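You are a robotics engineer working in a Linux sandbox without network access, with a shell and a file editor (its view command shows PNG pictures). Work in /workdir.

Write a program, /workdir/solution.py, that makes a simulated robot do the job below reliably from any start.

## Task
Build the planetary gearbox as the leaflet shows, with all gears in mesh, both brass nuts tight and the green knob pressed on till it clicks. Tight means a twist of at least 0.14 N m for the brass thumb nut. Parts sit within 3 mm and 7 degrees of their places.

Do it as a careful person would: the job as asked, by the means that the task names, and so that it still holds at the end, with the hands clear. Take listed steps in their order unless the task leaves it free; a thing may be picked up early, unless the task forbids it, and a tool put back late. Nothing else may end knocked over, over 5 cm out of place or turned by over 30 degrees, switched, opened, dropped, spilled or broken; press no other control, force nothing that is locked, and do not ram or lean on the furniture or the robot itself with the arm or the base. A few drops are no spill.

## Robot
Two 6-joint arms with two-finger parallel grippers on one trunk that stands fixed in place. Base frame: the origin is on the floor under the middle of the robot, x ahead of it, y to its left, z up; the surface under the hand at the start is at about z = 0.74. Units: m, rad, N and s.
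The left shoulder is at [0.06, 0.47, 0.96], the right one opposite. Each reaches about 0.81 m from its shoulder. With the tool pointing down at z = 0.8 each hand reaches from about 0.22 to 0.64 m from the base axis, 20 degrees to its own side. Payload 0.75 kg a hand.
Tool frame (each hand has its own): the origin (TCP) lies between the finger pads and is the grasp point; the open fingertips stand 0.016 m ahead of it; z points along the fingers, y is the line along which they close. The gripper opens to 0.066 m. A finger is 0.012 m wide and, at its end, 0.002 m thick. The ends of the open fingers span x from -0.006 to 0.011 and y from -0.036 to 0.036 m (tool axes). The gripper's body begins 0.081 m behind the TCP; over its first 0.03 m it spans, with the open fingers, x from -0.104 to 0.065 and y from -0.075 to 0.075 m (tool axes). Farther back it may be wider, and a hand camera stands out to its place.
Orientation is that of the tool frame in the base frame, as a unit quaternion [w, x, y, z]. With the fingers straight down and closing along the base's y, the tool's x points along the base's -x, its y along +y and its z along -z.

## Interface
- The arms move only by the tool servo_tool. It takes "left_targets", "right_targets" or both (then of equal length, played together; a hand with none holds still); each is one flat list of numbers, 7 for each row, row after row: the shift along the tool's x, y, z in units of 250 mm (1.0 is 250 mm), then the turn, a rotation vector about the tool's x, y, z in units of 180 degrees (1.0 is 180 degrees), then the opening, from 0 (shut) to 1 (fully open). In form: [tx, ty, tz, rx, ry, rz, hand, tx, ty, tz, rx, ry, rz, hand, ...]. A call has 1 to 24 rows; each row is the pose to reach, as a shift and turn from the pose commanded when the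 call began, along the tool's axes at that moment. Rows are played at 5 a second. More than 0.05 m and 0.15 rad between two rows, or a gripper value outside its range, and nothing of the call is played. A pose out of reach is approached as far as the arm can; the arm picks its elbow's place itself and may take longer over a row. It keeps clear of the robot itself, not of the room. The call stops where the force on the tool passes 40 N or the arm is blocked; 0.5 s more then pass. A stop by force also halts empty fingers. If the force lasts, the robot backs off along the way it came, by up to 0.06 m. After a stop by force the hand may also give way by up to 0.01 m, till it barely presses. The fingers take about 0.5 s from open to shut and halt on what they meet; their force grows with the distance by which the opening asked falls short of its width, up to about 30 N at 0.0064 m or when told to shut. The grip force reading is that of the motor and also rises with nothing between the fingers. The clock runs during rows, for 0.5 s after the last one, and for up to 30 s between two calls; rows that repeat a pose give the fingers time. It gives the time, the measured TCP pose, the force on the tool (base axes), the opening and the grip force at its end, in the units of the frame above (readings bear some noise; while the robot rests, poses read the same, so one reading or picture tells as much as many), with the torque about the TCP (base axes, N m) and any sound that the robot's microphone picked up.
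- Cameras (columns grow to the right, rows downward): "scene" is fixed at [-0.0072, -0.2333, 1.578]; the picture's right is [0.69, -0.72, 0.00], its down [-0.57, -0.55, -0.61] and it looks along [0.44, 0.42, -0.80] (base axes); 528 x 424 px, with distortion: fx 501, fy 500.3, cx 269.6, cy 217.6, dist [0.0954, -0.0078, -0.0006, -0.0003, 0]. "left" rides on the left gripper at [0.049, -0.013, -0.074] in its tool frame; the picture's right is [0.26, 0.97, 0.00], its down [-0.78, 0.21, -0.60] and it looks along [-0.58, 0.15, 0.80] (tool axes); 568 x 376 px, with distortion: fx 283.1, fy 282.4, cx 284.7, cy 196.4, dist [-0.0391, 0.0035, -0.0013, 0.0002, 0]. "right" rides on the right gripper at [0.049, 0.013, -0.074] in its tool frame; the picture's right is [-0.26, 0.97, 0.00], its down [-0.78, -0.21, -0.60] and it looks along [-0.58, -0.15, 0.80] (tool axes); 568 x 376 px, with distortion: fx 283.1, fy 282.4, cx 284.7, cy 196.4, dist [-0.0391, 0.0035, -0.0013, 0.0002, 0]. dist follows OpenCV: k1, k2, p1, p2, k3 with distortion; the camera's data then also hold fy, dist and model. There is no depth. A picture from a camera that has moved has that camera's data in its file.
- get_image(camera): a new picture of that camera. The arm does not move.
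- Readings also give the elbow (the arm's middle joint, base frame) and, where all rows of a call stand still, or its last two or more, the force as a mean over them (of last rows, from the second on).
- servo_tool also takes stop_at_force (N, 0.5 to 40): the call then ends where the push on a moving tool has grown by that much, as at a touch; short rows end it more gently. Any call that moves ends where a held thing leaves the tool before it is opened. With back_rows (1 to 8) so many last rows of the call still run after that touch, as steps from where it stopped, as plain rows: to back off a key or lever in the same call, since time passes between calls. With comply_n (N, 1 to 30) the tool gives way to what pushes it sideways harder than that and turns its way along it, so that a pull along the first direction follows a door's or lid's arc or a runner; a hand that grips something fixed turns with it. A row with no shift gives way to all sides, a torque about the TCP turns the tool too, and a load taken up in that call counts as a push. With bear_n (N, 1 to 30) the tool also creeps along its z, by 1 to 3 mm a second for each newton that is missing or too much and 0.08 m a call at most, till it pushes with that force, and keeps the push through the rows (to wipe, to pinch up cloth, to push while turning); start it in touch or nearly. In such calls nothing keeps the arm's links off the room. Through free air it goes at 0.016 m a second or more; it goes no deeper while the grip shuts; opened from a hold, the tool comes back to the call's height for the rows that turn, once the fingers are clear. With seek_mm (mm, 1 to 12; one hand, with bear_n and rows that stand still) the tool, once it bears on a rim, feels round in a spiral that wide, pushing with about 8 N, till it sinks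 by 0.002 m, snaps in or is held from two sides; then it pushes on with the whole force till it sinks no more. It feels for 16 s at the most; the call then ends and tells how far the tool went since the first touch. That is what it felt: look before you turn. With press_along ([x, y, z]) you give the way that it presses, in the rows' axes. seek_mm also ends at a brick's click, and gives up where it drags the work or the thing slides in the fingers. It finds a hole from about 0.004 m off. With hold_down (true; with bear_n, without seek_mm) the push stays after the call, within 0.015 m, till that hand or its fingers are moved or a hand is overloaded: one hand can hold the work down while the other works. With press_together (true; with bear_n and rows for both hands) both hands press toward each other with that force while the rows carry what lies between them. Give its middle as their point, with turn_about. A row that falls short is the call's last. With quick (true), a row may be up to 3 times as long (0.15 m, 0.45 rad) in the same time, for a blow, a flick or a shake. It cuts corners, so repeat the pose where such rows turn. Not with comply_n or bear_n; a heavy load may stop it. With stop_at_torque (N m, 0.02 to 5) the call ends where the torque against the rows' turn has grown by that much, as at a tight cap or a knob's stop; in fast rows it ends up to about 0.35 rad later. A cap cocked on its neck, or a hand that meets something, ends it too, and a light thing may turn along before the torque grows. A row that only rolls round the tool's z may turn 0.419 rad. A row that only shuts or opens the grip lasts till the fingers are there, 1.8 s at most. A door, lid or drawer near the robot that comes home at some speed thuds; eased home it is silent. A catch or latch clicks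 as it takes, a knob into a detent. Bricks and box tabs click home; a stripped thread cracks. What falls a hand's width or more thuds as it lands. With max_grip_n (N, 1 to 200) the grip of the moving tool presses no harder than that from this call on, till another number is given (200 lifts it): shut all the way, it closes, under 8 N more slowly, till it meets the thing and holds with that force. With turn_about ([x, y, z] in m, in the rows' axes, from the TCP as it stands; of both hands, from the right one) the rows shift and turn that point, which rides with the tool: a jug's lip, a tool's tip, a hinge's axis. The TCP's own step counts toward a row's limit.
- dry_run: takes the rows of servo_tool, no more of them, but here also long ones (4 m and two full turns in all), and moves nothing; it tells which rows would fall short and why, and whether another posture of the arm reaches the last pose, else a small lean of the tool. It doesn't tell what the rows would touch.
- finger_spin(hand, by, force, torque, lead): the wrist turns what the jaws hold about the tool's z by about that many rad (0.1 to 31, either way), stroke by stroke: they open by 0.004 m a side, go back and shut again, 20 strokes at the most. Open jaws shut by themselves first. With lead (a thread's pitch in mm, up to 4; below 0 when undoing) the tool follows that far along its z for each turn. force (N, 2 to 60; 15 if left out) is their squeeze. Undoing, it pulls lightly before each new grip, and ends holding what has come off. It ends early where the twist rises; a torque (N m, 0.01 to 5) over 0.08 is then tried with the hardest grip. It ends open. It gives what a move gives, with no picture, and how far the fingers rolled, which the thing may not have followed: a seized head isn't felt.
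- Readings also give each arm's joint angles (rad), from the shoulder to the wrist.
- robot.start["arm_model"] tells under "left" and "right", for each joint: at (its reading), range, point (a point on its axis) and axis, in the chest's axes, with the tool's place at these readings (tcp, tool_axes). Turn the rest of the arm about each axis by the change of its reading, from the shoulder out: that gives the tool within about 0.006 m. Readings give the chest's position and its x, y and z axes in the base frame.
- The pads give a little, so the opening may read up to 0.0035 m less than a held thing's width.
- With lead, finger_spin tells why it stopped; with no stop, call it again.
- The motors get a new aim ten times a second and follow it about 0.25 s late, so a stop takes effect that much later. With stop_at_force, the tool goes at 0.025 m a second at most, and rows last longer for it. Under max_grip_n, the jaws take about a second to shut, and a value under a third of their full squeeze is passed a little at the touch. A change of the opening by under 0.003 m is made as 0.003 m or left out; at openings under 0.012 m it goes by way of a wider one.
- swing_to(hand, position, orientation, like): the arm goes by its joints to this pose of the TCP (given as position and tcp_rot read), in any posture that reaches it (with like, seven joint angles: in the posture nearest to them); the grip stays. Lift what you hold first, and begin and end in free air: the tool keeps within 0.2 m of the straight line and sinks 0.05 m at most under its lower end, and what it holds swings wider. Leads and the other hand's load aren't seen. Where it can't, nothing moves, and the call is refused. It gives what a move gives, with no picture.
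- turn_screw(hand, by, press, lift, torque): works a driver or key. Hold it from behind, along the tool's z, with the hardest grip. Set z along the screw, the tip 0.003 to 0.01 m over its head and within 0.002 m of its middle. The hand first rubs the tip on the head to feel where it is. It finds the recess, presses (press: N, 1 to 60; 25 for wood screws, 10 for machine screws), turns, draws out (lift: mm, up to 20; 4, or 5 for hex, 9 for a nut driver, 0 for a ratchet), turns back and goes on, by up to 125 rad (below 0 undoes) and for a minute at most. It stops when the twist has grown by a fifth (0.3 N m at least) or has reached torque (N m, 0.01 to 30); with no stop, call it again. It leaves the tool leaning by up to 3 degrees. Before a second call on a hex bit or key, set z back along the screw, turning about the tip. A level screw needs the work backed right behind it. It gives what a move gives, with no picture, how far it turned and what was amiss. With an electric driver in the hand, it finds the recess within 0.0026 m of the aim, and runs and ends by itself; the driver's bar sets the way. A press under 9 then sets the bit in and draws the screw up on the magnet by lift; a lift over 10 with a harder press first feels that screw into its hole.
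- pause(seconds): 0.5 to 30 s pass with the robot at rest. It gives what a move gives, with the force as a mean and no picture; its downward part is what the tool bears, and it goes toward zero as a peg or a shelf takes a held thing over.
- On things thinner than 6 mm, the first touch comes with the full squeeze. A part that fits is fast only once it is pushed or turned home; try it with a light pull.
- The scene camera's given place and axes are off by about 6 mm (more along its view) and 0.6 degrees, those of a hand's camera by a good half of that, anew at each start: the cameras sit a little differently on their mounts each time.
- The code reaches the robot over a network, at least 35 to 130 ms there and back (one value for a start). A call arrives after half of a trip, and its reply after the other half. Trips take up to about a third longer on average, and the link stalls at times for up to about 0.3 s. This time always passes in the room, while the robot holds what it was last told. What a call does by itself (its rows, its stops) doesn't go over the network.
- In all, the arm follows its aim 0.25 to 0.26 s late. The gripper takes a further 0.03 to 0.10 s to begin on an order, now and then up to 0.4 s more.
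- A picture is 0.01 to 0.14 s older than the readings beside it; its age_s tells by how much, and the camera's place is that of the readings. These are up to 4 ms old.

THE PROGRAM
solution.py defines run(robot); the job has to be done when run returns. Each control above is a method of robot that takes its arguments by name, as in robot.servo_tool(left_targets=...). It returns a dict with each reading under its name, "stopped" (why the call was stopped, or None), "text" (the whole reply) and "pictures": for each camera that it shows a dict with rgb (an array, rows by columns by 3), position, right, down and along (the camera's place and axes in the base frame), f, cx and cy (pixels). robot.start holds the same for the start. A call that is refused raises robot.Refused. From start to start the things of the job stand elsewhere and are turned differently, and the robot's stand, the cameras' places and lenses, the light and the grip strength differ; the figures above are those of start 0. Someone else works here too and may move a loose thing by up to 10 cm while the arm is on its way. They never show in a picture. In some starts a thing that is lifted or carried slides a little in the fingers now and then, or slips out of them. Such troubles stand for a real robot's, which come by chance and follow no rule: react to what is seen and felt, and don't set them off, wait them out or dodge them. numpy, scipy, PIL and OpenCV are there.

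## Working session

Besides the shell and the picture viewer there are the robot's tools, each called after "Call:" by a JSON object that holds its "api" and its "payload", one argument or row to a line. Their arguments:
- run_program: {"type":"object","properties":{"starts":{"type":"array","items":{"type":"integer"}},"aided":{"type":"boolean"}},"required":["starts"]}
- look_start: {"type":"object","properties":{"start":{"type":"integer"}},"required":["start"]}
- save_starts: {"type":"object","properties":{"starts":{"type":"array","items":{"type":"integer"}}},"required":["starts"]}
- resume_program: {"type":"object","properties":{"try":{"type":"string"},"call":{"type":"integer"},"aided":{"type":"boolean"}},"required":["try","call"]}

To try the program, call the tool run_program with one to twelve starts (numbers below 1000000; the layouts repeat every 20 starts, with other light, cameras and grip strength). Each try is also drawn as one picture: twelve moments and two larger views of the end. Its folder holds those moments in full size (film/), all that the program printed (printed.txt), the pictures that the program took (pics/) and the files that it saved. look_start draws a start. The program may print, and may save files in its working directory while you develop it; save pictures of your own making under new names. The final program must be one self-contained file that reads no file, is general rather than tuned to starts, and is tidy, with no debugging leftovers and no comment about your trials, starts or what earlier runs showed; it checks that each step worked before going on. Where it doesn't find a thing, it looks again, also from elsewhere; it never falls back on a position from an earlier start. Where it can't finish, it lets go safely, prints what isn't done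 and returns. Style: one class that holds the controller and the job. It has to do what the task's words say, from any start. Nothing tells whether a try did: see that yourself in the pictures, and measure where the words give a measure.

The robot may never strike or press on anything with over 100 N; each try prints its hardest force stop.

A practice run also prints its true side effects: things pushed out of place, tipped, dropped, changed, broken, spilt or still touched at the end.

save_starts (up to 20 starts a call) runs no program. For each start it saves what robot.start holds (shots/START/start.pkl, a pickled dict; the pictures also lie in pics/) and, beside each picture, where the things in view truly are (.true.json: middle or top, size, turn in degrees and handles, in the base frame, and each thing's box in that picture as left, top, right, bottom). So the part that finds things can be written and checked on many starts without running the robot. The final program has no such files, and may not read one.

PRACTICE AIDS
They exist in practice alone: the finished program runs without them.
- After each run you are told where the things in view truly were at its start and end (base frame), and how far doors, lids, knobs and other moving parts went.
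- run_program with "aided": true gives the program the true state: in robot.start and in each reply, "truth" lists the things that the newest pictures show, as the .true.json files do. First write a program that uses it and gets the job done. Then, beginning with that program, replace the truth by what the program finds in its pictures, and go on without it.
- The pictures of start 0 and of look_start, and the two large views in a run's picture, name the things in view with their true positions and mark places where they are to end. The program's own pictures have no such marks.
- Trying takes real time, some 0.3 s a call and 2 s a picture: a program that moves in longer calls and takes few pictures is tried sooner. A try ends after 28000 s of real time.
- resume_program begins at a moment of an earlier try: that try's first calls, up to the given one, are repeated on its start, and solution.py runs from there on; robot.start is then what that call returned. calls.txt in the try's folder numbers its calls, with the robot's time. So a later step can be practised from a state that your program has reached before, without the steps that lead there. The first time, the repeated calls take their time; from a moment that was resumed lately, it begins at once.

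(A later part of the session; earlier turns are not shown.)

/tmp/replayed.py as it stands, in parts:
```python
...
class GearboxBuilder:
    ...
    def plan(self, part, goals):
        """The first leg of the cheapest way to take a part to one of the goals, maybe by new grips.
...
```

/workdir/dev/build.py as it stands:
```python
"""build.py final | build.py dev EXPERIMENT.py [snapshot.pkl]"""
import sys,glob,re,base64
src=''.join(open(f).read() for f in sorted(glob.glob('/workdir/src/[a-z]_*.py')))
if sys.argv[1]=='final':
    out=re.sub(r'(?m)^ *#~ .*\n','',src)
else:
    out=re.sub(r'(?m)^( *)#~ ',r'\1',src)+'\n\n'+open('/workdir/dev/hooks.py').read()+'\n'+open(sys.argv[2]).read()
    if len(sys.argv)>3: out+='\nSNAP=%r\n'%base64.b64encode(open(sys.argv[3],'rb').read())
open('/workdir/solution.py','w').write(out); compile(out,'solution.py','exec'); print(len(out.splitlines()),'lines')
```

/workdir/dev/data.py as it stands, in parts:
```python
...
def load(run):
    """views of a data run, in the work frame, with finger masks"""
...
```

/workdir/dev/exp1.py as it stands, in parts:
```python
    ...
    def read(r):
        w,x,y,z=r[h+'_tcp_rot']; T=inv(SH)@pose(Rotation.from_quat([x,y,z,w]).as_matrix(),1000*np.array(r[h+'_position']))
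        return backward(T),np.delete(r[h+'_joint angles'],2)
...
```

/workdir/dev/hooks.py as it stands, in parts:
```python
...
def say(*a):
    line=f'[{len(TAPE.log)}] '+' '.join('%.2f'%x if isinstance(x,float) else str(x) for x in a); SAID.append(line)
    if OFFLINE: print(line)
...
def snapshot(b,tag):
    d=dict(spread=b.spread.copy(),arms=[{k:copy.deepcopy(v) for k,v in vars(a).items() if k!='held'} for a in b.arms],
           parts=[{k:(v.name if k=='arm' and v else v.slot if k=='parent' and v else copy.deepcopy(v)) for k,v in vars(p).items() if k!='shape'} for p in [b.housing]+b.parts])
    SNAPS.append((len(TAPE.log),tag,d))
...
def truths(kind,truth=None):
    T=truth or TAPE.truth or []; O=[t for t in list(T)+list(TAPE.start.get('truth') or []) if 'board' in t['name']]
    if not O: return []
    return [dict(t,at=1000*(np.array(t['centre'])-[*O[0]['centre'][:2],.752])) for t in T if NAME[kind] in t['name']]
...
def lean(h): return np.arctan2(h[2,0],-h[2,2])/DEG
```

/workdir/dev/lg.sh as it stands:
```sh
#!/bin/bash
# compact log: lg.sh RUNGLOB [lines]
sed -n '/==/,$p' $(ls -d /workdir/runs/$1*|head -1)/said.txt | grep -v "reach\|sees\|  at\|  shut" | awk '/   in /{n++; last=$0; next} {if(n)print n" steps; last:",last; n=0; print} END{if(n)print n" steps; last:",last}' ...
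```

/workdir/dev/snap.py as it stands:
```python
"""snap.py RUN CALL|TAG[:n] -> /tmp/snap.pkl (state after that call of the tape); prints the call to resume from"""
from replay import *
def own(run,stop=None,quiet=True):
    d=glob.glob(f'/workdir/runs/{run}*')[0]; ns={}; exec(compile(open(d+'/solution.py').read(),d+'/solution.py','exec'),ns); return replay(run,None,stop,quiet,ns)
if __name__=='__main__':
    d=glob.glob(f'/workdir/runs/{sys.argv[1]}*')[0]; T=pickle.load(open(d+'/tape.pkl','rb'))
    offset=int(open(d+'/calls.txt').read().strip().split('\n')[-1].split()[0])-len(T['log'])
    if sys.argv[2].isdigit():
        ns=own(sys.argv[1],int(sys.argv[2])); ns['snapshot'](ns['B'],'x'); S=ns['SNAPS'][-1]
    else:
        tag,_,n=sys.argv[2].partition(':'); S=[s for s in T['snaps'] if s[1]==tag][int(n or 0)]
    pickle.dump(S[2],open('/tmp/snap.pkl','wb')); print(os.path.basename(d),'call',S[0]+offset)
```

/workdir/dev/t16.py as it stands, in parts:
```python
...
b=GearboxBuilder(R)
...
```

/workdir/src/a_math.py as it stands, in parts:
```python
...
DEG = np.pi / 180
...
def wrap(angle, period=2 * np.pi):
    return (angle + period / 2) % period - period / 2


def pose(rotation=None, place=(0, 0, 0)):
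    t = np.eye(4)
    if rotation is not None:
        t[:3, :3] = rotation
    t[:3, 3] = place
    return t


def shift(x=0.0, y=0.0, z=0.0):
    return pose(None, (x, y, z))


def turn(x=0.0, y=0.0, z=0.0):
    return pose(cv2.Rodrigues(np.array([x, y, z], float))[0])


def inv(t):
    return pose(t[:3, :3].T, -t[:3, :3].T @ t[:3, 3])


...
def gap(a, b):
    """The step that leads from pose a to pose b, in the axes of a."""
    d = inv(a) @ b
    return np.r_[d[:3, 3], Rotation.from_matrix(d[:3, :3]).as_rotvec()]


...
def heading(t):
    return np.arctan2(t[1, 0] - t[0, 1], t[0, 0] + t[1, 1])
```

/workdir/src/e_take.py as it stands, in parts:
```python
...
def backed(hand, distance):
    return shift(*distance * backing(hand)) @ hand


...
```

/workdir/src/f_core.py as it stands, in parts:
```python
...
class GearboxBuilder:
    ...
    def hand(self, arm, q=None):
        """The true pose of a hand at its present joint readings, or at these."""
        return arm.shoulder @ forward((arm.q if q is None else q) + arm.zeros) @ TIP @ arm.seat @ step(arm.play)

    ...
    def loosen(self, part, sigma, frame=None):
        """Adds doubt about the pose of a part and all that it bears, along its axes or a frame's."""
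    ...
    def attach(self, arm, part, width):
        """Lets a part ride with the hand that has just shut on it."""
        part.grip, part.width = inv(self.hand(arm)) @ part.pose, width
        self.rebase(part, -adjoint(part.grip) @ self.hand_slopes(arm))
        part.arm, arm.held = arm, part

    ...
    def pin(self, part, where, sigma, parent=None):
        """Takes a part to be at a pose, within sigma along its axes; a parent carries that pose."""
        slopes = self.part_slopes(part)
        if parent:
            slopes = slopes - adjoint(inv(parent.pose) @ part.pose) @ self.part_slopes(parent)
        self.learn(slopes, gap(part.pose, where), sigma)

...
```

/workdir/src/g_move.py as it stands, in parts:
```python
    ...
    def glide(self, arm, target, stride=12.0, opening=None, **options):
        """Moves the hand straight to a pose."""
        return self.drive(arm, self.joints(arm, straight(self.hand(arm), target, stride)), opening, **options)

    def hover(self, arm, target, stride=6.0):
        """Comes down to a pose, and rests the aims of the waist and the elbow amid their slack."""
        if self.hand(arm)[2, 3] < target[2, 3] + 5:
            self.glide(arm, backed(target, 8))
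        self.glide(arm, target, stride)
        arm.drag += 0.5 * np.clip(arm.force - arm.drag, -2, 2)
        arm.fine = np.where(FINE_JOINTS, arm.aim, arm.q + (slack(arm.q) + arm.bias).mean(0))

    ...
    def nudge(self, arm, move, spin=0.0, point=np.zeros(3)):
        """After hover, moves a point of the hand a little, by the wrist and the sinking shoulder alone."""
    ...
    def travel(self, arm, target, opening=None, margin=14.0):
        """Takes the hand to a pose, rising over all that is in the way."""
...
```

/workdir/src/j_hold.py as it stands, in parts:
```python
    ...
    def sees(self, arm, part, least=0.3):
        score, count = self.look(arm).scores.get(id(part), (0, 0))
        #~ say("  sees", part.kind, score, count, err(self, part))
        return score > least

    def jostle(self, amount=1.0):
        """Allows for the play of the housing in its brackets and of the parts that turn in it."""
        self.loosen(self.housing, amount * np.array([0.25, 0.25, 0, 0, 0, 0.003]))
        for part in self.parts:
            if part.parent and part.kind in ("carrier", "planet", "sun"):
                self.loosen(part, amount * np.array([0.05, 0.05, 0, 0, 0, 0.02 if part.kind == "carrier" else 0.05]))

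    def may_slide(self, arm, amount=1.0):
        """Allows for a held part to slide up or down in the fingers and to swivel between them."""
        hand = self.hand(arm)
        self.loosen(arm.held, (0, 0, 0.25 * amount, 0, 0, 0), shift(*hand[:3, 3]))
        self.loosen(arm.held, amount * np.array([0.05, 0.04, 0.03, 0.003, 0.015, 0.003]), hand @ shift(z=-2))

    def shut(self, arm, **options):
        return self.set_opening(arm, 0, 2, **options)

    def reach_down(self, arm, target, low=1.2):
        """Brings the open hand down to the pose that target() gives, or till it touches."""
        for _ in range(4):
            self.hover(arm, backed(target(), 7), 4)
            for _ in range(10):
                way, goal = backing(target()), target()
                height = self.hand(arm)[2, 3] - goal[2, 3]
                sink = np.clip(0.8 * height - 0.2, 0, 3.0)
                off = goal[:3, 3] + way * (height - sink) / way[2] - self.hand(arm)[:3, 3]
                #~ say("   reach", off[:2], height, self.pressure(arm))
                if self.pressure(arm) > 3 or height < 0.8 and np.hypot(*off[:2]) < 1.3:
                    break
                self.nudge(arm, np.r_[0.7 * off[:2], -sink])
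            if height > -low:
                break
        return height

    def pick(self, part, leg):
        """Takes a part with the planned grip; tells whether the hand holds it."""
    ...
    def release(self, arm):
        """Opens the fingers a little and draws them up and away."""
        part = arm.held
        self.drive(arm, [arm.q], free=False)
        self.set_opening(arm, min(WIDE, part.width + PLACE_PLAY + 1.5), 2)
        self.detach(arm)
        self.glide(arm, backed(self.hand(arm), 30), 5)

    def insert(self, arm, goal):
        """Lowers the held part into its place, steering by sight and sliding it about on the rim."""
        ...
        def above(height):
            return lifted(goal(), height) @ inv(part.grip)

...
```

```bash
cd /workdir && cat > dev/e_two.py <<'EOF'
def phases(b):
    H=b.housing.pose; out=[]
    for p in b.parts:
        if p.kind=='planet':
            l=inv(H)@p.pose; a=np.arctan2(l[1,3],l[0,3]); out.append(15*wrap(heading(l)+2*a-15*DEG,30*DEG))
    T=truths('planet'); Ht=truths('housing'); tr=[]
    if Ht:
        for t in T:
            a=np.arctan2(*(t['at']-Ht[0]['at'])[1::-1]); tr.append((round(a/DEG),round(15*wrap((t['yaw']-3*Ht[0]['yaw'])*DEG+2*a-15*DEG,30*DEG),1),t['yaw']))
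    say('phases',np.array(out),tr)
def experiment(b):
    H=b.housing
    for p in b.parts[8:11]:
        if p.parent: continue
        phases(b)
        if p.kind=='sun':
            l=[inv(H.pose)@o.pose for o in b.parts[5:8]]
            s=np.angle(sum(np.exp(12j*(2*np.arctan2(t[1,3],t[0,3])-heading(t)+15*DEG)) for t in l))/12
        rel={'ring':lambda:[shift(z=24)],'sun':lambda:[shift(z=17)@turn(z=s)],'cover':lambda:[shift(z=38)]}[p.kind]()
        rel=np.array(rel); L=b.plan(p,H.pose@rel); say('==',p.kind,L.arm.name,lean(p.pose@L.hand),L.cost,L.final,L.hand[:3,3])
        if not b.pick(p,L): return say('pick failed')
        L=b.plan(p,H.pose@rel); say('  place',L.cost,L.final)
        if not L.final: return
        snapshot(b,'held')
        home=rel[L.goal]@L.likeness
        def goal():
            return H.pose@home
        if not b.insert(L.arm,goal): phases(b); return say('insert failed')
        b.release(L.arm); b.loosen(p,(1,1,2,.05,.05,.05)); b.sees(L.arm,p); say('  left',gap(goal(),p.pose)*[1,1,1,57,57,57]); b.pin(p,goal(),(.1,.1,.1,.005,.005,9),H); p.parent=H; snapshot(b,p.kind)
EOF
python dev/snap.py 020_start100 planet:2 && python dev/build.py dev dev/e_two.py /tmp/snap.pkl
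```

```text
020_start100 call 382
1695 lines
```

Call:
{"api": "resume_program", "payload": {
  "try": "020_start100",
  "call": 382,
  "aided": true
}}

```text
start 100: the program ran to its end; ended at 771 s after 253 calls; force stops 0; side effects: gear ring is still touched; picture: runs/021_start100/film.png
truly, at the start (base frame, m): black ball bearing middle [0.417, 0.338, 0.756], turned -141.0 degrees; teal planet carrier middle [0.385, 0.493, 0.753], turned -149.0 degrees; steel planet axle middle [0.465, 0.373, 0.764], turned -114.0 degrees; orange planet gear middle [0.333, 0.175, 0.753], turned 175.0 degrees; steel planet axle middle [0.354, 0.391, 0.764], turned 77.0 degrees; orange planet gear middle [0.445, -0.005, 0.759], turned -90.0 degrees; steel planet axle middle [0.489, 0.478, 0.764], turned -87.0 degrees; orange planet gear middle [0.445, -0.06, 0.759], turned -90.0 degrees; grey ring gear middle [0.542, 0.365, 0.759], turned -90.0 degrees; yellow sun gear middle [0.441, -0.171, 0.762], turned -170.0 degrees; white gearbox cover middle [0.565, -0.018, 0.758], turned -117.0 degrees; brass thumb nut middle [0.336, 0.219, 0.746], turned 175.0 degrees; brass thumb nut middle [0.352, -0.02, 0.758], turned -16.0 degrees; green drive knob middle [0.359, -0.086, 0.759], turned -1.0 degrees; black gearbox housing middle [0.48, 0.17, 0.779], turned -90.0 degrees; gearbox kit board middle [0.48, 0.17, 0.75], turned -90.0 degrees
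truly, at the end (base frame, m): black ball bearing middle [0.479, 0.17, 0.762], turned -45.0 degrees; teal planet carrier middle [0.487, 0.168, 0.767], turned -106.0 degrees; steel planet axle middle [0.508, 0.162, 0.78], turned 39.0 degrees; orange planet gear middle [0.508, 0.162, 0.783], turned -134.0 degrees; orange planet gear middle [0.472, 0.199, 0.783], turned 67.0 degrees; steel planet axle middle [0.458, 0.15, 0.78], turned -121.0 degrees; orange planet gear middle [0.458, 0.15, 0.783], turned -16.0 degrees; grey ring gear middle [0.473, 0.161, 0.805], turned 78.0 degrees; yellow sun gear middle [0.441, -0.171, 0.762], turned -170.0 degrees; white gearbox cover middle [0.565, -0.018, 0.758], turned -117.0 degrees; brass thumb nut middle [0.336, 0.219, 0.746], turned 175.0 degrees; brass thumb nut middle [0.352, -0.02, 0.758], turned -16.0 degrees; green drive knob middle [0.359, -0.086, 0.759], turned -1.0 degrees; black gearbox housing middle [0.479, 0.171, 0.779], turned -90.0 degrees; gearbox kit board middle [0.48, 0.17, 0.75], turned -90.0 degrees; leaflet middle [0.769, 0.218, 0.873], turned -89.0 degrees
calls 253 cpu 41
```

```bash
cd /workdir && head -60 runs/021_start100/said.txt | cut -c1-150; tail -3 runs/021_start100/said.txt
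```

```text
[0] phases [-0.91 -3.22 -0.74] [(-15, np.float64(-0.5), -136.0), (104, np.float64(-3.6), 64.0), (-135, np.float64(-0.3), -16.0)]
[0] == ring left 15.02 0.21 True [ 44.41 -20.     4.59]
[2]   sees ring 0.50 346 err [ 0.1 -0.2  0.1] true [ 62. 195.   7.] tilt 0/0
[4]   sees ring 0.49 243 err [ 0.  -0.2  0.1] true [ 62. 195.   7.] tilt 0/0
[5]    reach [ 0.55 -0.71] 6.73 0.06
[6]    reach [ 0.87 -0.02] 2.45 -0.09
[7]    reach [ 0.85 -0.59] 0.32 0.95
[8]   sees ring 0.46 292 err [ 0.  -0.1  0.1] true [ 62. 195.   7.] tilt 0/0
[8]   at [ 0.54 -0.87 -0.33  0.09  0.12 -0.07]
[9]   shut 9.90 10.80 [ 0.26 -0.31 -0.25 -0.04  0.06  0.17]
[11]   sees ring 0.60 237 err [ 0.3 -0.4 -0.2] true [ 61. 195.  32.] tilt 0/0
[11]   grip 9.90 [ 0.27 -0.43  0.06 -0.15 -0.06  0.51]
[11]   place 0.10 True
[14]   sees ring 0.48 252 err [ 0.   0.3 -0.1] true [-1.  1. 75.] tilt 1/1
[16]   sees ring 0.43 252 err [-0.3 -0.   0.6] true [ 0.  1. 68.] tilt 0/0
[16]    in [ 0.3  -1.11] 37.66 -0.02 tilt 0.18 F 0.53 0
[18]   sees ring 0.44 256 err [-0.1  0.1  0.3] true [ 0.  1. 65.] tilt 0/0
[18]    in [ 0.13 -1.29] 34.28 -0.17 tilt 0.22 F 0.65 0
[20]   sees ring 0.42 255 err [0.3 0.5 0.8] true [-1. -1. 61.] tilt 0/0
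[20]    in [1.03 0.35] 30.86 -0.02 tilt 0.37 F -0.29 0
[22]   sees ring 0.42 254 err [ 0.3 -0.2  0.6] true [-1.  0. 61.] tilt 0/0
[22]    in [1.18 0.13] 30.63 -0.02 tilt 0.50 F -2.16 0
[24]   sees ring 0.38 256 err [0.2 0.4 0.8] true [ 0.  0. 57.] tilt 0/0
[24]    in [ 0.54 -0.62] 26.83 0.06 tilt 0.23 F -1.89 0
[26]   sees ring 0.37 252 err [ 0.7 -0.2  1.2] true [ 0.  0. 54.] tilt 0/0
[26]    in [ 0.02 -0.13] 24.25 0.10 tilt 0.21 F 0.05 0
[28]   sees ring 0.38 251 err [0.8 0.2 0.4] true [ 0.  0. 53.] tilt 0/0
[28]    in [ 0.1  -0.45] 22.41 -0.09 tilt 0.48 F -1.01 0
[30]   sees ring 0.38 245 err [ 0.2 -0.3  1.2] true [ 1.  0. 50.] tilt 0/0
[30]    in [-0.42 -0.03] 20.22 0.09 tilt 0.28 F 0.23 0
[32]   sees ring 0.39 251 err [ 0.3 -0.4  0.2] true [ 1.  0. 49.] tilt 0/0
[32]    in [-0.53  0.19] 18.23 0.07 tilt 0.38 F 0.82 0
[34]   sees ring 0.37 253 err [0.8 0.2 0.8] true [ 0.  0. 45.] tilt 1/1
[34]    in [ 0.13 -0.49] 14.79 -0.57 tilt 0.61 F -1.19 0
[36]   sees ring 0.38 258 err [ 0.5 -0.2  0.9] true [ 1.  0. 44.] tilt 0/0
[36]    in [-0.51 -0.04] 13.92 -0.65 tilt 0.39 F 1.00 0
[38]   sees ring 0.36 255 err [ 0.7 -0.4  0.6] true [ 1.  0. 44.] tilt 0/0
[38]    in [-0.59 -0.18] 13.62 -0.61 tilt 0.44 F 1.88 1
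[40]   sees ring 0.38 269 err [ 0.8 -0.7  0.4] true [ 1.  0. 44.] tilt 1/1
[40]    in [-0.51 -0.26] 13.43 -0.56 tilt 0.52 F 4.83 2
[42]   sees ring 0.37 260 err [ 0.7 -0.5  1.3] true [ 1.  0. 43.] tilt 1/1
[42]    in [-0.36 -0.44] 13.35 -0.64 tilt 0.59 F 4.19 3
[44]   sees ring 0.37 261 err [ 0.8 -0.6  1.1] true [ 1.  0. 43.] tilt 1/1
[44]    in [-0.31 -0.48] 13.07 -0.59 tilt 0.83 F 2.67 4
[46]   sees ring 0.37 260 err [ 0.6 -0.7  0.9] true [ 1.  0. 43.] tilt 1/1
[46]    in [-0.14 -0.5 ] 12.87 -0.47 tilt 1.11 F 4.27 5
[48]   sees ring 0.36 260 err [ 0.7 -0.6  0.7] true [ 1.  0. 43.] tilt 1/1
[48]    in [-0.13 -0.57] 12.76 -0.38 tilt 0.97 F 3.09 6
[50]   sees ring 0.36 259 err [ 0.7 -0.7  0.8] true [ 1.  0. 43.] tilt 1/1
[50]    in [-0.2  -0.59] 12.85 -0.43 tilt 1.05 F 4.08 7
[52]   sees ring 0.37 261 err [ 0.7 -0.8  1. ] true [ 1.  0. 43.] tilt 1/1
[52]    in [-0.18 -0.51] 12.98 -0.40 tilt 1.04 F 3.20 8
[54]   sees ring 0.37 268 err [ 0.7 -0.8  0.7] true [ 1.  0. 43.] tilt 1/1
[54]    in [-0.26 -0.54] 12.71 -0.58 tilt 1.06 F 3.51 9
[56]   sees ring 0.38 262 err [ 0.7 -0.   1.1] true [ 1. -1. 43.] tilt 1/1
[56]    in [-0.25 -0.24] 13.15 -0.56 tilt 0.92 F 3.03 10
[58]   sees ring 0.38 217 err [ 0.7 -0.1  0.8] true [ 1. -1. 43.] tilt 1/1
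[58]    in [-0.36 -0.32] 12.82 -0.51 tilt 1.39 F 3.56 11
[60]   sees ring 0.38 273 err [ 0.7 -0.2  1. ] true [ 1. -1. 43.] tilt 2/2
[60]    in [-0.29 -0.36] 12.98 -0.69 tilt 1.56 F 2.53 12
[253]    in [ 0.31 -0.08] 17.38 -0.02 tilt 1.35 F 3.69 15
[253] phases [-0.59 -3.34 -0.24] [(-17, np.float64(-0.9), -134.0), (104, np.float64(-2.6), 67.0), (-135, np.float64(-0.3), -16.0)]
[253] insert failed
```

View /workdir/runs/021_start100/film.png

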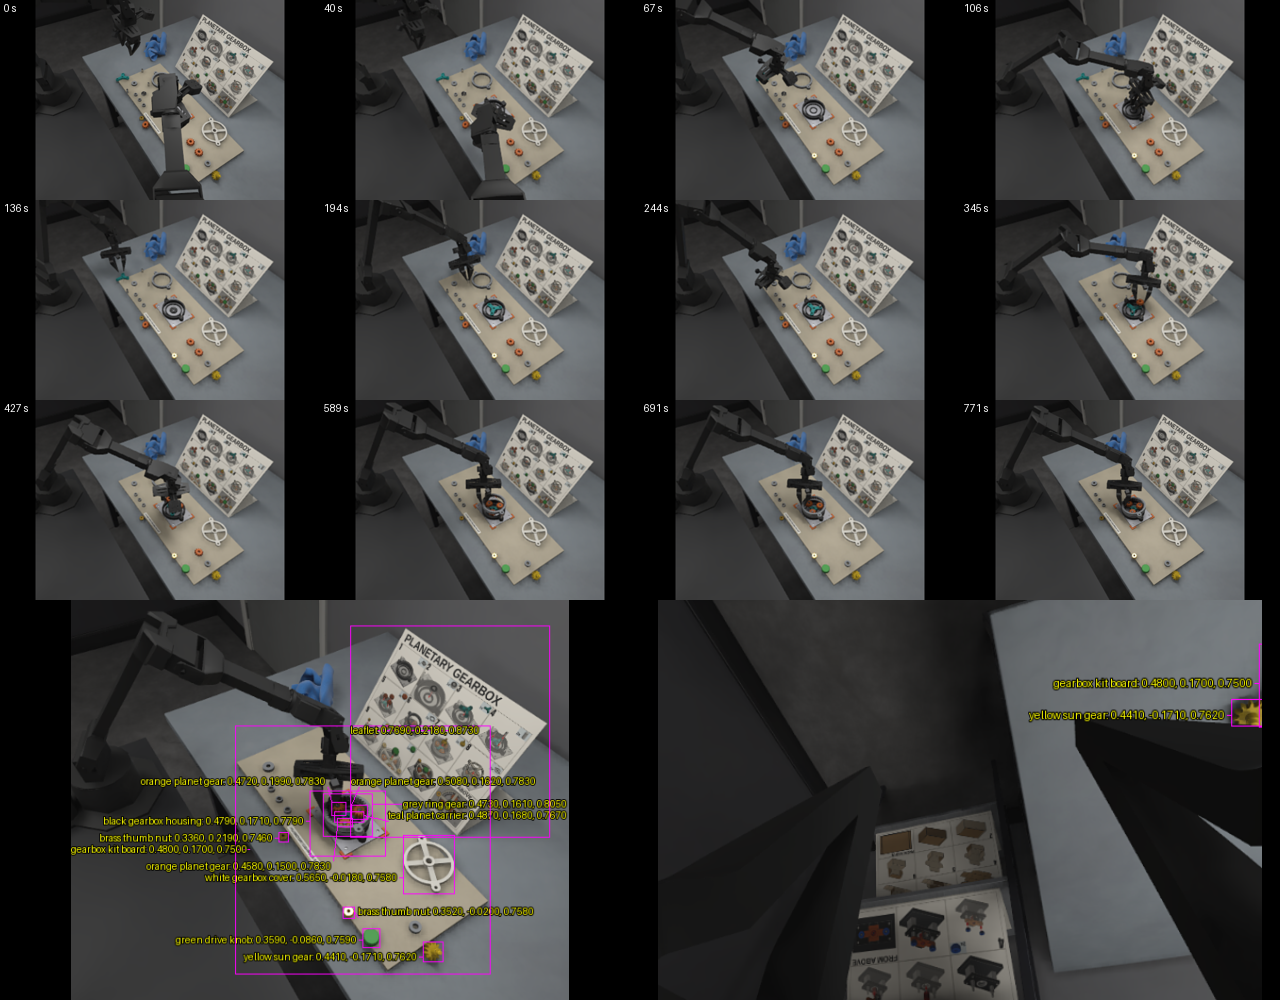

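```bash
cd /workdir && sed -n '61,250p' runs/021_start100/said.txt | paste - - | awk 'NR%3==0 || NR<10' | tr -s ' ' | cut -c1-170
```

```text
[62] sees ring 0.37 213 err [ 0.6 -0.1 1. ] true [ 1. -1. 43.] tilt 2/2	[62] in [-0.31 -0.38] 13.00 -0.80 tilt 1.88 F 2.99 13
[64] sees ring 0.38 207 err [ 0.6 -0.2 0.9] true [ 1. -1. 43.] tilt 2/2	[64] in [-0.29 -0.42] 12.94 -0.89 tilt 2.19 F 4.23 14
[66] sees ring 0.38 221 err [ 0.6 -0.2 0.9] true [ 1. -1. 43.] tilt 3/2	[66] in [-0.34 -0.36] 12.88 -0.57 tilt 2.53 F 3.34 15
[69] sees ring 0.44 215 err [1.6 0.7 1.1] true [ 1. -2. 66.] tilt 0/0	[69] in [-1.39 0.48] 36.07 0.54 tilt 0.37 F -0.96 0
[71] sees ring 0.43 215 err [1.9 0.6 0.8] true [ 0. -1. 64.] tilt 1/1	[71] in [-0.67 -0.46] 33.79 0.50 tilt 0.76 F -0.84 0
[73] sees ring 0.44 215 err [ 1.2 -0.3 0.6] true [ 0. -1. 61.] tilt 1/1	[73] in [0.04 0.58] 30.60 0.40 tilt 1.24 F -0.24 0
[75] sees ring 0.44 212 err [ 1.7 -0.3 0.5] true [ 0. -1. 60.] tilt 1/1	[75] in [-0.55 0.55] 29.53 0.50 tilt 1.19 F 1.73 0
[77] sees ring 0.44 210 err [1.5 0.3 0.2] true [ 0. -1. 59.] tilt 1/1	[77] in [-0.29 -0.04] 28.23 0.19 tilt 1.22 F 3.18 1
[79] sees ring 0.43 212 err [ 1.2 -0.2 0.9] true [ 0. 0. 56.] tilt 1/1	[79] in [-0. -0.62] 25.92 0.11 tilt 1.17 F 1.12 0
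[85] sees ring 0.45 269 err [ 1.1 -0.3 0.9] true [ 0. 0. 49.] tilt 2/2	[85] in [ 0.16 -0.33] 18.94 -0.14 tilt 1.63 F 0.14 0
[91] sees ring 0.40 218 err [1.6 0.3 0.8] true [ 0. -1. 44.] tilt 2/2	[91] in [-0.11 -0.02] 13.77 -0.63 tilt 1.77 F 2.95 2
[97] sees ring 0.38 222 err [ 1.5 -0.8 1.1] true [ 0. 0. 43.] tilt 1/1	[97] in [-0.22 -0.23] 13.10 -0.91 tilt 1.38 F 4.25 5
[103] sees ring 0.39 231 err [ 1.5 -0.7 0.8] true [ 0. 0. 43.] tilt 1/1	[103] in [-0.31 -0.35] 12.85 -1.14 tilt 1.31 F 3.72 8
[109] sees ring 0.33 227 err [ 1.2 -1.1 0.8] true [ 0. 0. 43.] tilt 2/2	[109] in [-0.27 -0.09] 12.81 -0.96 tilt 2.08 F 4.34 1
[115] sees ring 0.38 257 err [ 1.2 -1.2 0.6] true [ 0. 0. 43.] tilt 3/3	[115] in [-0.36 -0.17] 12.64 -0.67 tilt 3.02 F 4.50 4
[121] sees ring 0.37 274 err [ 1.3 -1. 1.8] true [ 0. 0. 42.] tilt 3/3	[121] in [-0.45 -0.27] 12.78 -0.46 tilt 3.08 F 4.68 7
[127] sees ring 0.40 281 err [ 1.3 -0.9 1.7] true [ 0. 0. 42.] tilt 4/4	[127] in [-0.52 -0.41] 12.71 -0.29 tilt 3.57 F 2.51 10
[133] sees ring 0.39 296 err [ 1.3 -0.8 1.5] true [ 0. 0. 42.] tilt 4/5	[133] in [-0.67 -0.52] 12.49 -0.51 tilt 4.17 F 2.95 13
[140] sees ring 0.11 295 err [6.2 7.6 1.6] true [-4. -8. 67.] tilt 0/0	[140] in [-1.14 -0.26] 37.56 -0.06 tilt 0.28 F 0.37 0
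[146] sees ring 0.13 293 err [6.8 7.2 1.3] true [-6. -8. 61.] tilt 0/1	[146] in [0.35 0.27] 31.30 0.51 tilt 0.47 F -0.02 0
[152] sees ring 0.12 271 err [6.5 7.4 1.4] true [-5. -9. 60.] tilt 0/1	[152] in [-0.72 1.01] 30.36 0.40 tilt 0.40 F 2.72 2
[158] sees ring 0.13 279 err [6.2 8. 0.4] true [-5. -9. 60.] tilt 1/0	[158] in [-0.46 0.65] 29.44 0.07 tilt 0.88 F 3.31 5
[164] sees ring 0.12 289 err [ 6.8 8.1 -0.5] true [-6. -9. 60.] tilt 1/1	[164] in [0.13 0.52] 28.48 0.23 tilt 1.27 F 5.45 8
[170] sees ring 0.10 308 err [ 6.7 8. -2.6] true [-6. -8. 59.] tilt 2/3	[170] in [ 0.33 -0.42] 25.40 0.09 tilt 1.56 F 4.05 2
[176] sees ring 0.11 274 err [ 6.8 9. -2.8] true [-6. -9. 58.] tilt 2/3	[176] in [ 0.27 -0.33] 24.23 -0.15 tilt 1.51 F 3.45 5
[182] sees ring 0.10 241 err [ 6.9 9. -3.4] true [-6. -9. 57.] tilt 2/4	[182] in [ 0.19 -0.27] 22.59 -0.10 tilt 1.53 F 4.42 8
[188] sees ring 0.11 303 err [ 7.4 8.1 -3.6] true [-6. -8. 55.] tilt 2/6	[188] in [-0.18 -0.43] 20.41 0.22 tilt 1.58 F 2.85 11
[194] sees ring 0.13 292 err [ 7.1 8.6 -4. ] true [-6. -9. 55.] tilt 2/6	[194] in [0.07 0.11] 19.96 -0.11 tilt 1.61 F 3.82 14
[201] sees ring 0.11 269 err [ 6.6 7.6 -0.3] true [-6. -8. 66.] tilt 0/4	[201] in [0.25 0.48] 34.67 -0.10 tilt 0.38 F -0.70 0
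[207] sees ring 0.11 269 err [6.6 8. 0.3] true [-6. -9. 59.] tilt 0/4	[207] in [0.22 1.17] 28.31 0.25 tilt 0.48 F 0.25 0
[213] sees ring 0.13 255 err [7.1 8. 0.1] true [-6. -9. 57.] tilt 1/4	[213] in [-0.31 0.98] 26.04 0.11 tilt 0.45 F 2.64 2
[219] sees ring 0.14 254 err [ 6.7 7.7 -1.4] true [-5. -8. 57.] tilt 1/5	[219] in [-0.91 0.25] 24.63 -0.10 tilt 0.72 F 4.29 1
[225] sees ring 0.10 249 err [ 7. 7.9 -2.5] true [-6. -8. 56.] tilt 1/6	[225] in [-0.27 -0.09] 22.50 0.03 tilt 1.26 F 4.75 1
[231] sees ring 0.11 259 err [ 6.9 8. -2.4] true [-6. -8. 55.] tilt 1/6	[231] in [-0.06 -0.05] 21.63 -0.02 tilt 1.10 F 3.52 4
[237] sees ring 0.10 260 err [ 7.7 8.8 -3.4] true [-7. -9. 55.] tilt 1/7	[237] in [ 0.21 -0.06] 20.57 0.05 tilt 1.20 F 3.58 7
[243] sees ring 0.10 298 err [ 7.6 9.1 -4.2] true [-7. -9. 54.] tilt 1/8	[243] in [ 0.41 -0.26] 18.83 -0.00 tilt 1.31 F 1.84 10
[249] sees ring 0.11 319 err [ 7.5 8. -4.1] true [-7. -8. 53.] tilt 1/8	[249] in [ 0.32 -0.17] 17.87 0.12 tilt 1.31 F 3.26 13
```

```bash
cd /workdir && python - <<'EOF'
import pickle,numpy as np
T=pickle.load(open('runs/020_start100/tape.pkl','rb'))
last=None
print([(s[0],s[1]) for s in T['snaps']])
for i,l in enumerate(T['log']):
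    tr=l[2].get('truth') or []
    c=[t for t in tr if 'carrier' in t['name']]
    p=sorted([(round(np.degrees(np.arctan2(t['centre'][1]-.17,t['centre'][0]-.48))/20),t['yaw']) for t in tr if 'planet gear' in t['name'] and abs(t['centre'][2]-.783)<.002])
    if c and i>130:
        s=(c[0]['yaw'],p)
        if s!=last: print(i,s,end='; ')
        last=s
print(tr[0])
EOF
```

```text
[(52, 'found'), (64, 'held'), (91, 'bearing'), (104, 'held'), (128, 'carrier'), (140, 'held'), (163, 'axle'), (176, 'held'), (197, 'axle'), (209, 'held'), (235, 'axle'), (250, 'held'), (286, 'planet'), (309, 'held'), (339, 'planet'), (354, 'held'), (382, 'planet')]
131 (-110.0, []); 155 (-111.0, []); 187 (-110.0, []); 225 (-107.0, []); 227 (-106.0, []); 278 (-106.0, [(-1, -136.0)]); 307 (-106.0, [(-5, -90.0), (-1, -136.0)]); 309 (-106.0, [(-1, -136.0)]); 331 (-105.0, [(-1, -135.0)]); 333 (-105.0, [(-1, -135.0), (5, 66.0)]); 352 (-105.0, [(-5, -90.0), (-1, -135.0), (5, 66.0)]); 354 (-105.0, [(-1, -135.0), (5, 66.0)]); 366 (-105.0, [(-1, -135.0), (5, 65.0)]); 367 (-105.0, [(-1, -136.0), (5, 65.0)]); 372 (-106.0, [(-1, -136.0), (5, 65.0)]); 376 (-106.0, [(-7, -16.0), (-1, -137.0), (5, 64.0)]); 378 (-106.0, [(-7, -16.0), (-1, -136.0), (5, 64.0)]); {'name': 'black ball bearing', 'centre': [0.48, 0.17, 0.762], 'size': [0.026, 0.026, 0.008], 'yaw': -44.0, 'tilt': 0, 'foot_top_z': [0.758, 0.766]}
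```

```bash
cd /workdir && python - <<'EOF'
s=open('dev/e_two.py').read()
s=s.replace("def experiment(b):\n    H=b.housing\n",'''def dial(b,p,want):
    H=b.housing
    def miss():
        l=inv(H.pose)@p.pose; return wrap(want/15-(heading(l)+2*np.arctan2(l[1,3],l[0,3])-15*DEG),30*DEG)
    L=b.plan(p,p.pose[None]); arm=L.arm; say('dial',miss()*15,lean(p.pose@L.hand),L.hand[:3,3])
    b.travel(arm,backed(p.pose@L.hand,32),L.width+8); b.sees(arm,p); b.glide(arm,backed(p.pose@L.hand,16)); b.sees(arm,p)
    b.reach_down(arm,lambda:p.pose@L.hand); b.sees(arm,p); b.shut(arm); b.jostle(2); b.sees(arm,p); phases(b)
    b.attach(arm,p,L.width)
    for _ in range(4):
        if abs(miss())<1*DEG: break
        b.nudge(arm,np.zeros(3),.9*miss(),p.grip[:3,3]); b.may_slide(arm); b.jostle(); b.sees(arm,p); phases(b)
    b.release(arm); b.jostle(); b.sees(arm,p); phases(b)
def experiment(b):
    H=b.housing
    if not b.parts[8].parent: dial(b,b.parts[6],WANT)
''')
s=s.replace("        if not b.insert(L.arm,goal): phases(b)","        if not b.insert(L.arm,goal): phases(b); b.release(L.arm); phases(b)")
s+="WANT=-2.0\n"
open('dev/e_two.py','w').write(s)
s=open('src/j_hold.py').read()
s=s.replace("        for _ in range(4):\n            self.hover(arm, above(entry + 7))","        for _ in range(1):\n            self.hover(arm, above(entry + 7))")
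open('src/j_hold.py','w').write(s)
EOF
python dev/build.py dev dev/e_two.py /tmp/snap.pkl
```

```text
1709 lines
```

Call:
{"api": "resume_program", "payload": {
  "try": "020_start100",
  "call": 382,
  "aided": true
}}

```text
start 100: the program ran to its end; ended at 618 s after 81 calls; force stops 0; side effects: gear sun is still touched; picture: runs/022_start100/film.png
truly, at the start (base frame, m): black ball bearing middle [0.417, 0.338, 0.756], turned -141.0 degrees; teal planet carrier middle [0.385, 0.493, 0.753], turned -149.0 degrees; steel planet axle middle [0.465, 0.373, 0.764], turned -114.0 degrees; orange planet gear middle [0.333, 0.175, 0.753], turned 175.0 degrees; steel planet axle middle [0.354, 0.391, 0.764], turned 77.0 degrees; orange planet gear middle [0.445, -0.005, 0.759], turned -90.0 degrees; steel planet axle middle [0.489, 0.478, 0.764], turned -87.0 degrees; orange planet gear middle [0.445, -0.06, 0.759], turned -90.0 degrees; grey ring gear middle [0.542, 0.365, 0.759], turned -90.0 degrees; yellow sun gear middle [0.441, -0.171, 0.762], turned -170.0 degrees; white gearbox cover middle [0.565, -0.018, 0.758], turned -117.0 degrees; brass thumb nut middle [0.336, 0.219, 0.746], turned 175.0 degrees; brass thumb nut middle [0.352, -0.02, 0.758], turned -16.0 degrees; green drive knob middle [0.359, -0.086, 0.759], turned -1.0 degrees; black gearbox housing middle [0.48, 0.17, 0.779], turned -90.0 degrees; gearbox kit board middle [0.48, 0.17, 0.75], turned -90.0 degrees
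truly, at the end (base frame, m): black ball bearing middle [0.48, 0.169, 0.762], turned -43.0 degrees; teal planet carrier middle [0.487, 0.167, 0.767], turned -105.0 degrees; steel planet axle middle [0.509, 0.162, 0.78], turned 40.0 degrees; orange planet gear middle [0.509, 0.162, 0.783], turned -135.0 degrees; orange planet gear middle [0.472, 0.198, 0.783], turned 72.0 degrees; steel planet axle middle [0.459, 0.148, 0.78], turned -120.0 degrees; orange planet gear middle [0.459, 0.148, 0.783], turned -16.0 degrees; grey ring gear middle [0.48, 0.17, 0.783], turned 90.0 degrees; yellow sun gear middle [0.442, -0.171, 0.788], turned -170.0 degrees; white gearbox cover middle [0.565, -0.018, 0.758], turned -117.0 degrees; brass thumb nut middle [0.336, 0.219, 0.746], turned 175.0 degrees; brass thumb nut middle [0.352, -0.02, 0.758], turned -15.0 degrees; green drive knob middle [0.359, -0.086, 0.759], turned -1.0 degrees; black gearbox housing middle [0.48, 0.17, 0.779], turned -90.0 degrees; gearbox kit board middle [0.48, 0.17, 0.75], turned -90.0 degrees
calls 81 cpu 15
```

```bash
cd /workdir && sed -i 's/np.float64//g' runs/022*/said.txt; grep phases runs/022*/said.txt | head -8; dev/lg.sh 022
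```

```text
[10] phases [-0.52 -2.71 -0.12] [(-15, (-0.5), -136.0), (105, (-2.7), 64.0), (-135, (0.0), -15.0)]
[12] phases [-0.53 -1.98 -0.25] [(-15, (-0.5), -136.0), (106, (-1.6), 67.0), (-135, (0.0), -15.0)]
[16] phases [-0.37 -1.74 -0.15] [(-15, (-0.2), -135.0), (106, (-1.6), 67.0), (-135, (0.0), -15.0)]
[16] phases [-0.37 -1.74 -0.15] [(-15, (-0.2), -135.0), (106, (-1.6), 67.0), (-135, (0.0), -15.0)]
[69] phases [ 0.44 -0.47 -0.05] [(-15, (-0.2), -135.0), (106, (-0.3), 72.0), (-134, (0.4), -16.0)]
[16] == ring left 15.06 0.21 True [ 47.21 -11.98 4.59]
[28] grip 9.90 [-0.2 -0.41 0.15 -0.12 -0.47 1.11]
[28] place 0.10 True
17 steps; last: [65] in [-0.26 -0.19] 0.38 -0.17 tilt 0.81 F 3.25 1
[69] left [-0.36 -0.16 0.58 0.38 -0.62 0.14]
[69] phases [ 0.44 -0.47 -0.05] [(-15, (-0.2), -135.0), (106, (-0.3), 72.0), (-134, (0.4), -16.0)]
[69] == sun right 0.03 3.04 False [-0.43 -1.17 27.83]
[81] grip 10.30 [ 0.44 -0.13 -0.68 -0.82 -1.08 0.12]
[81] place 2.87 False
```

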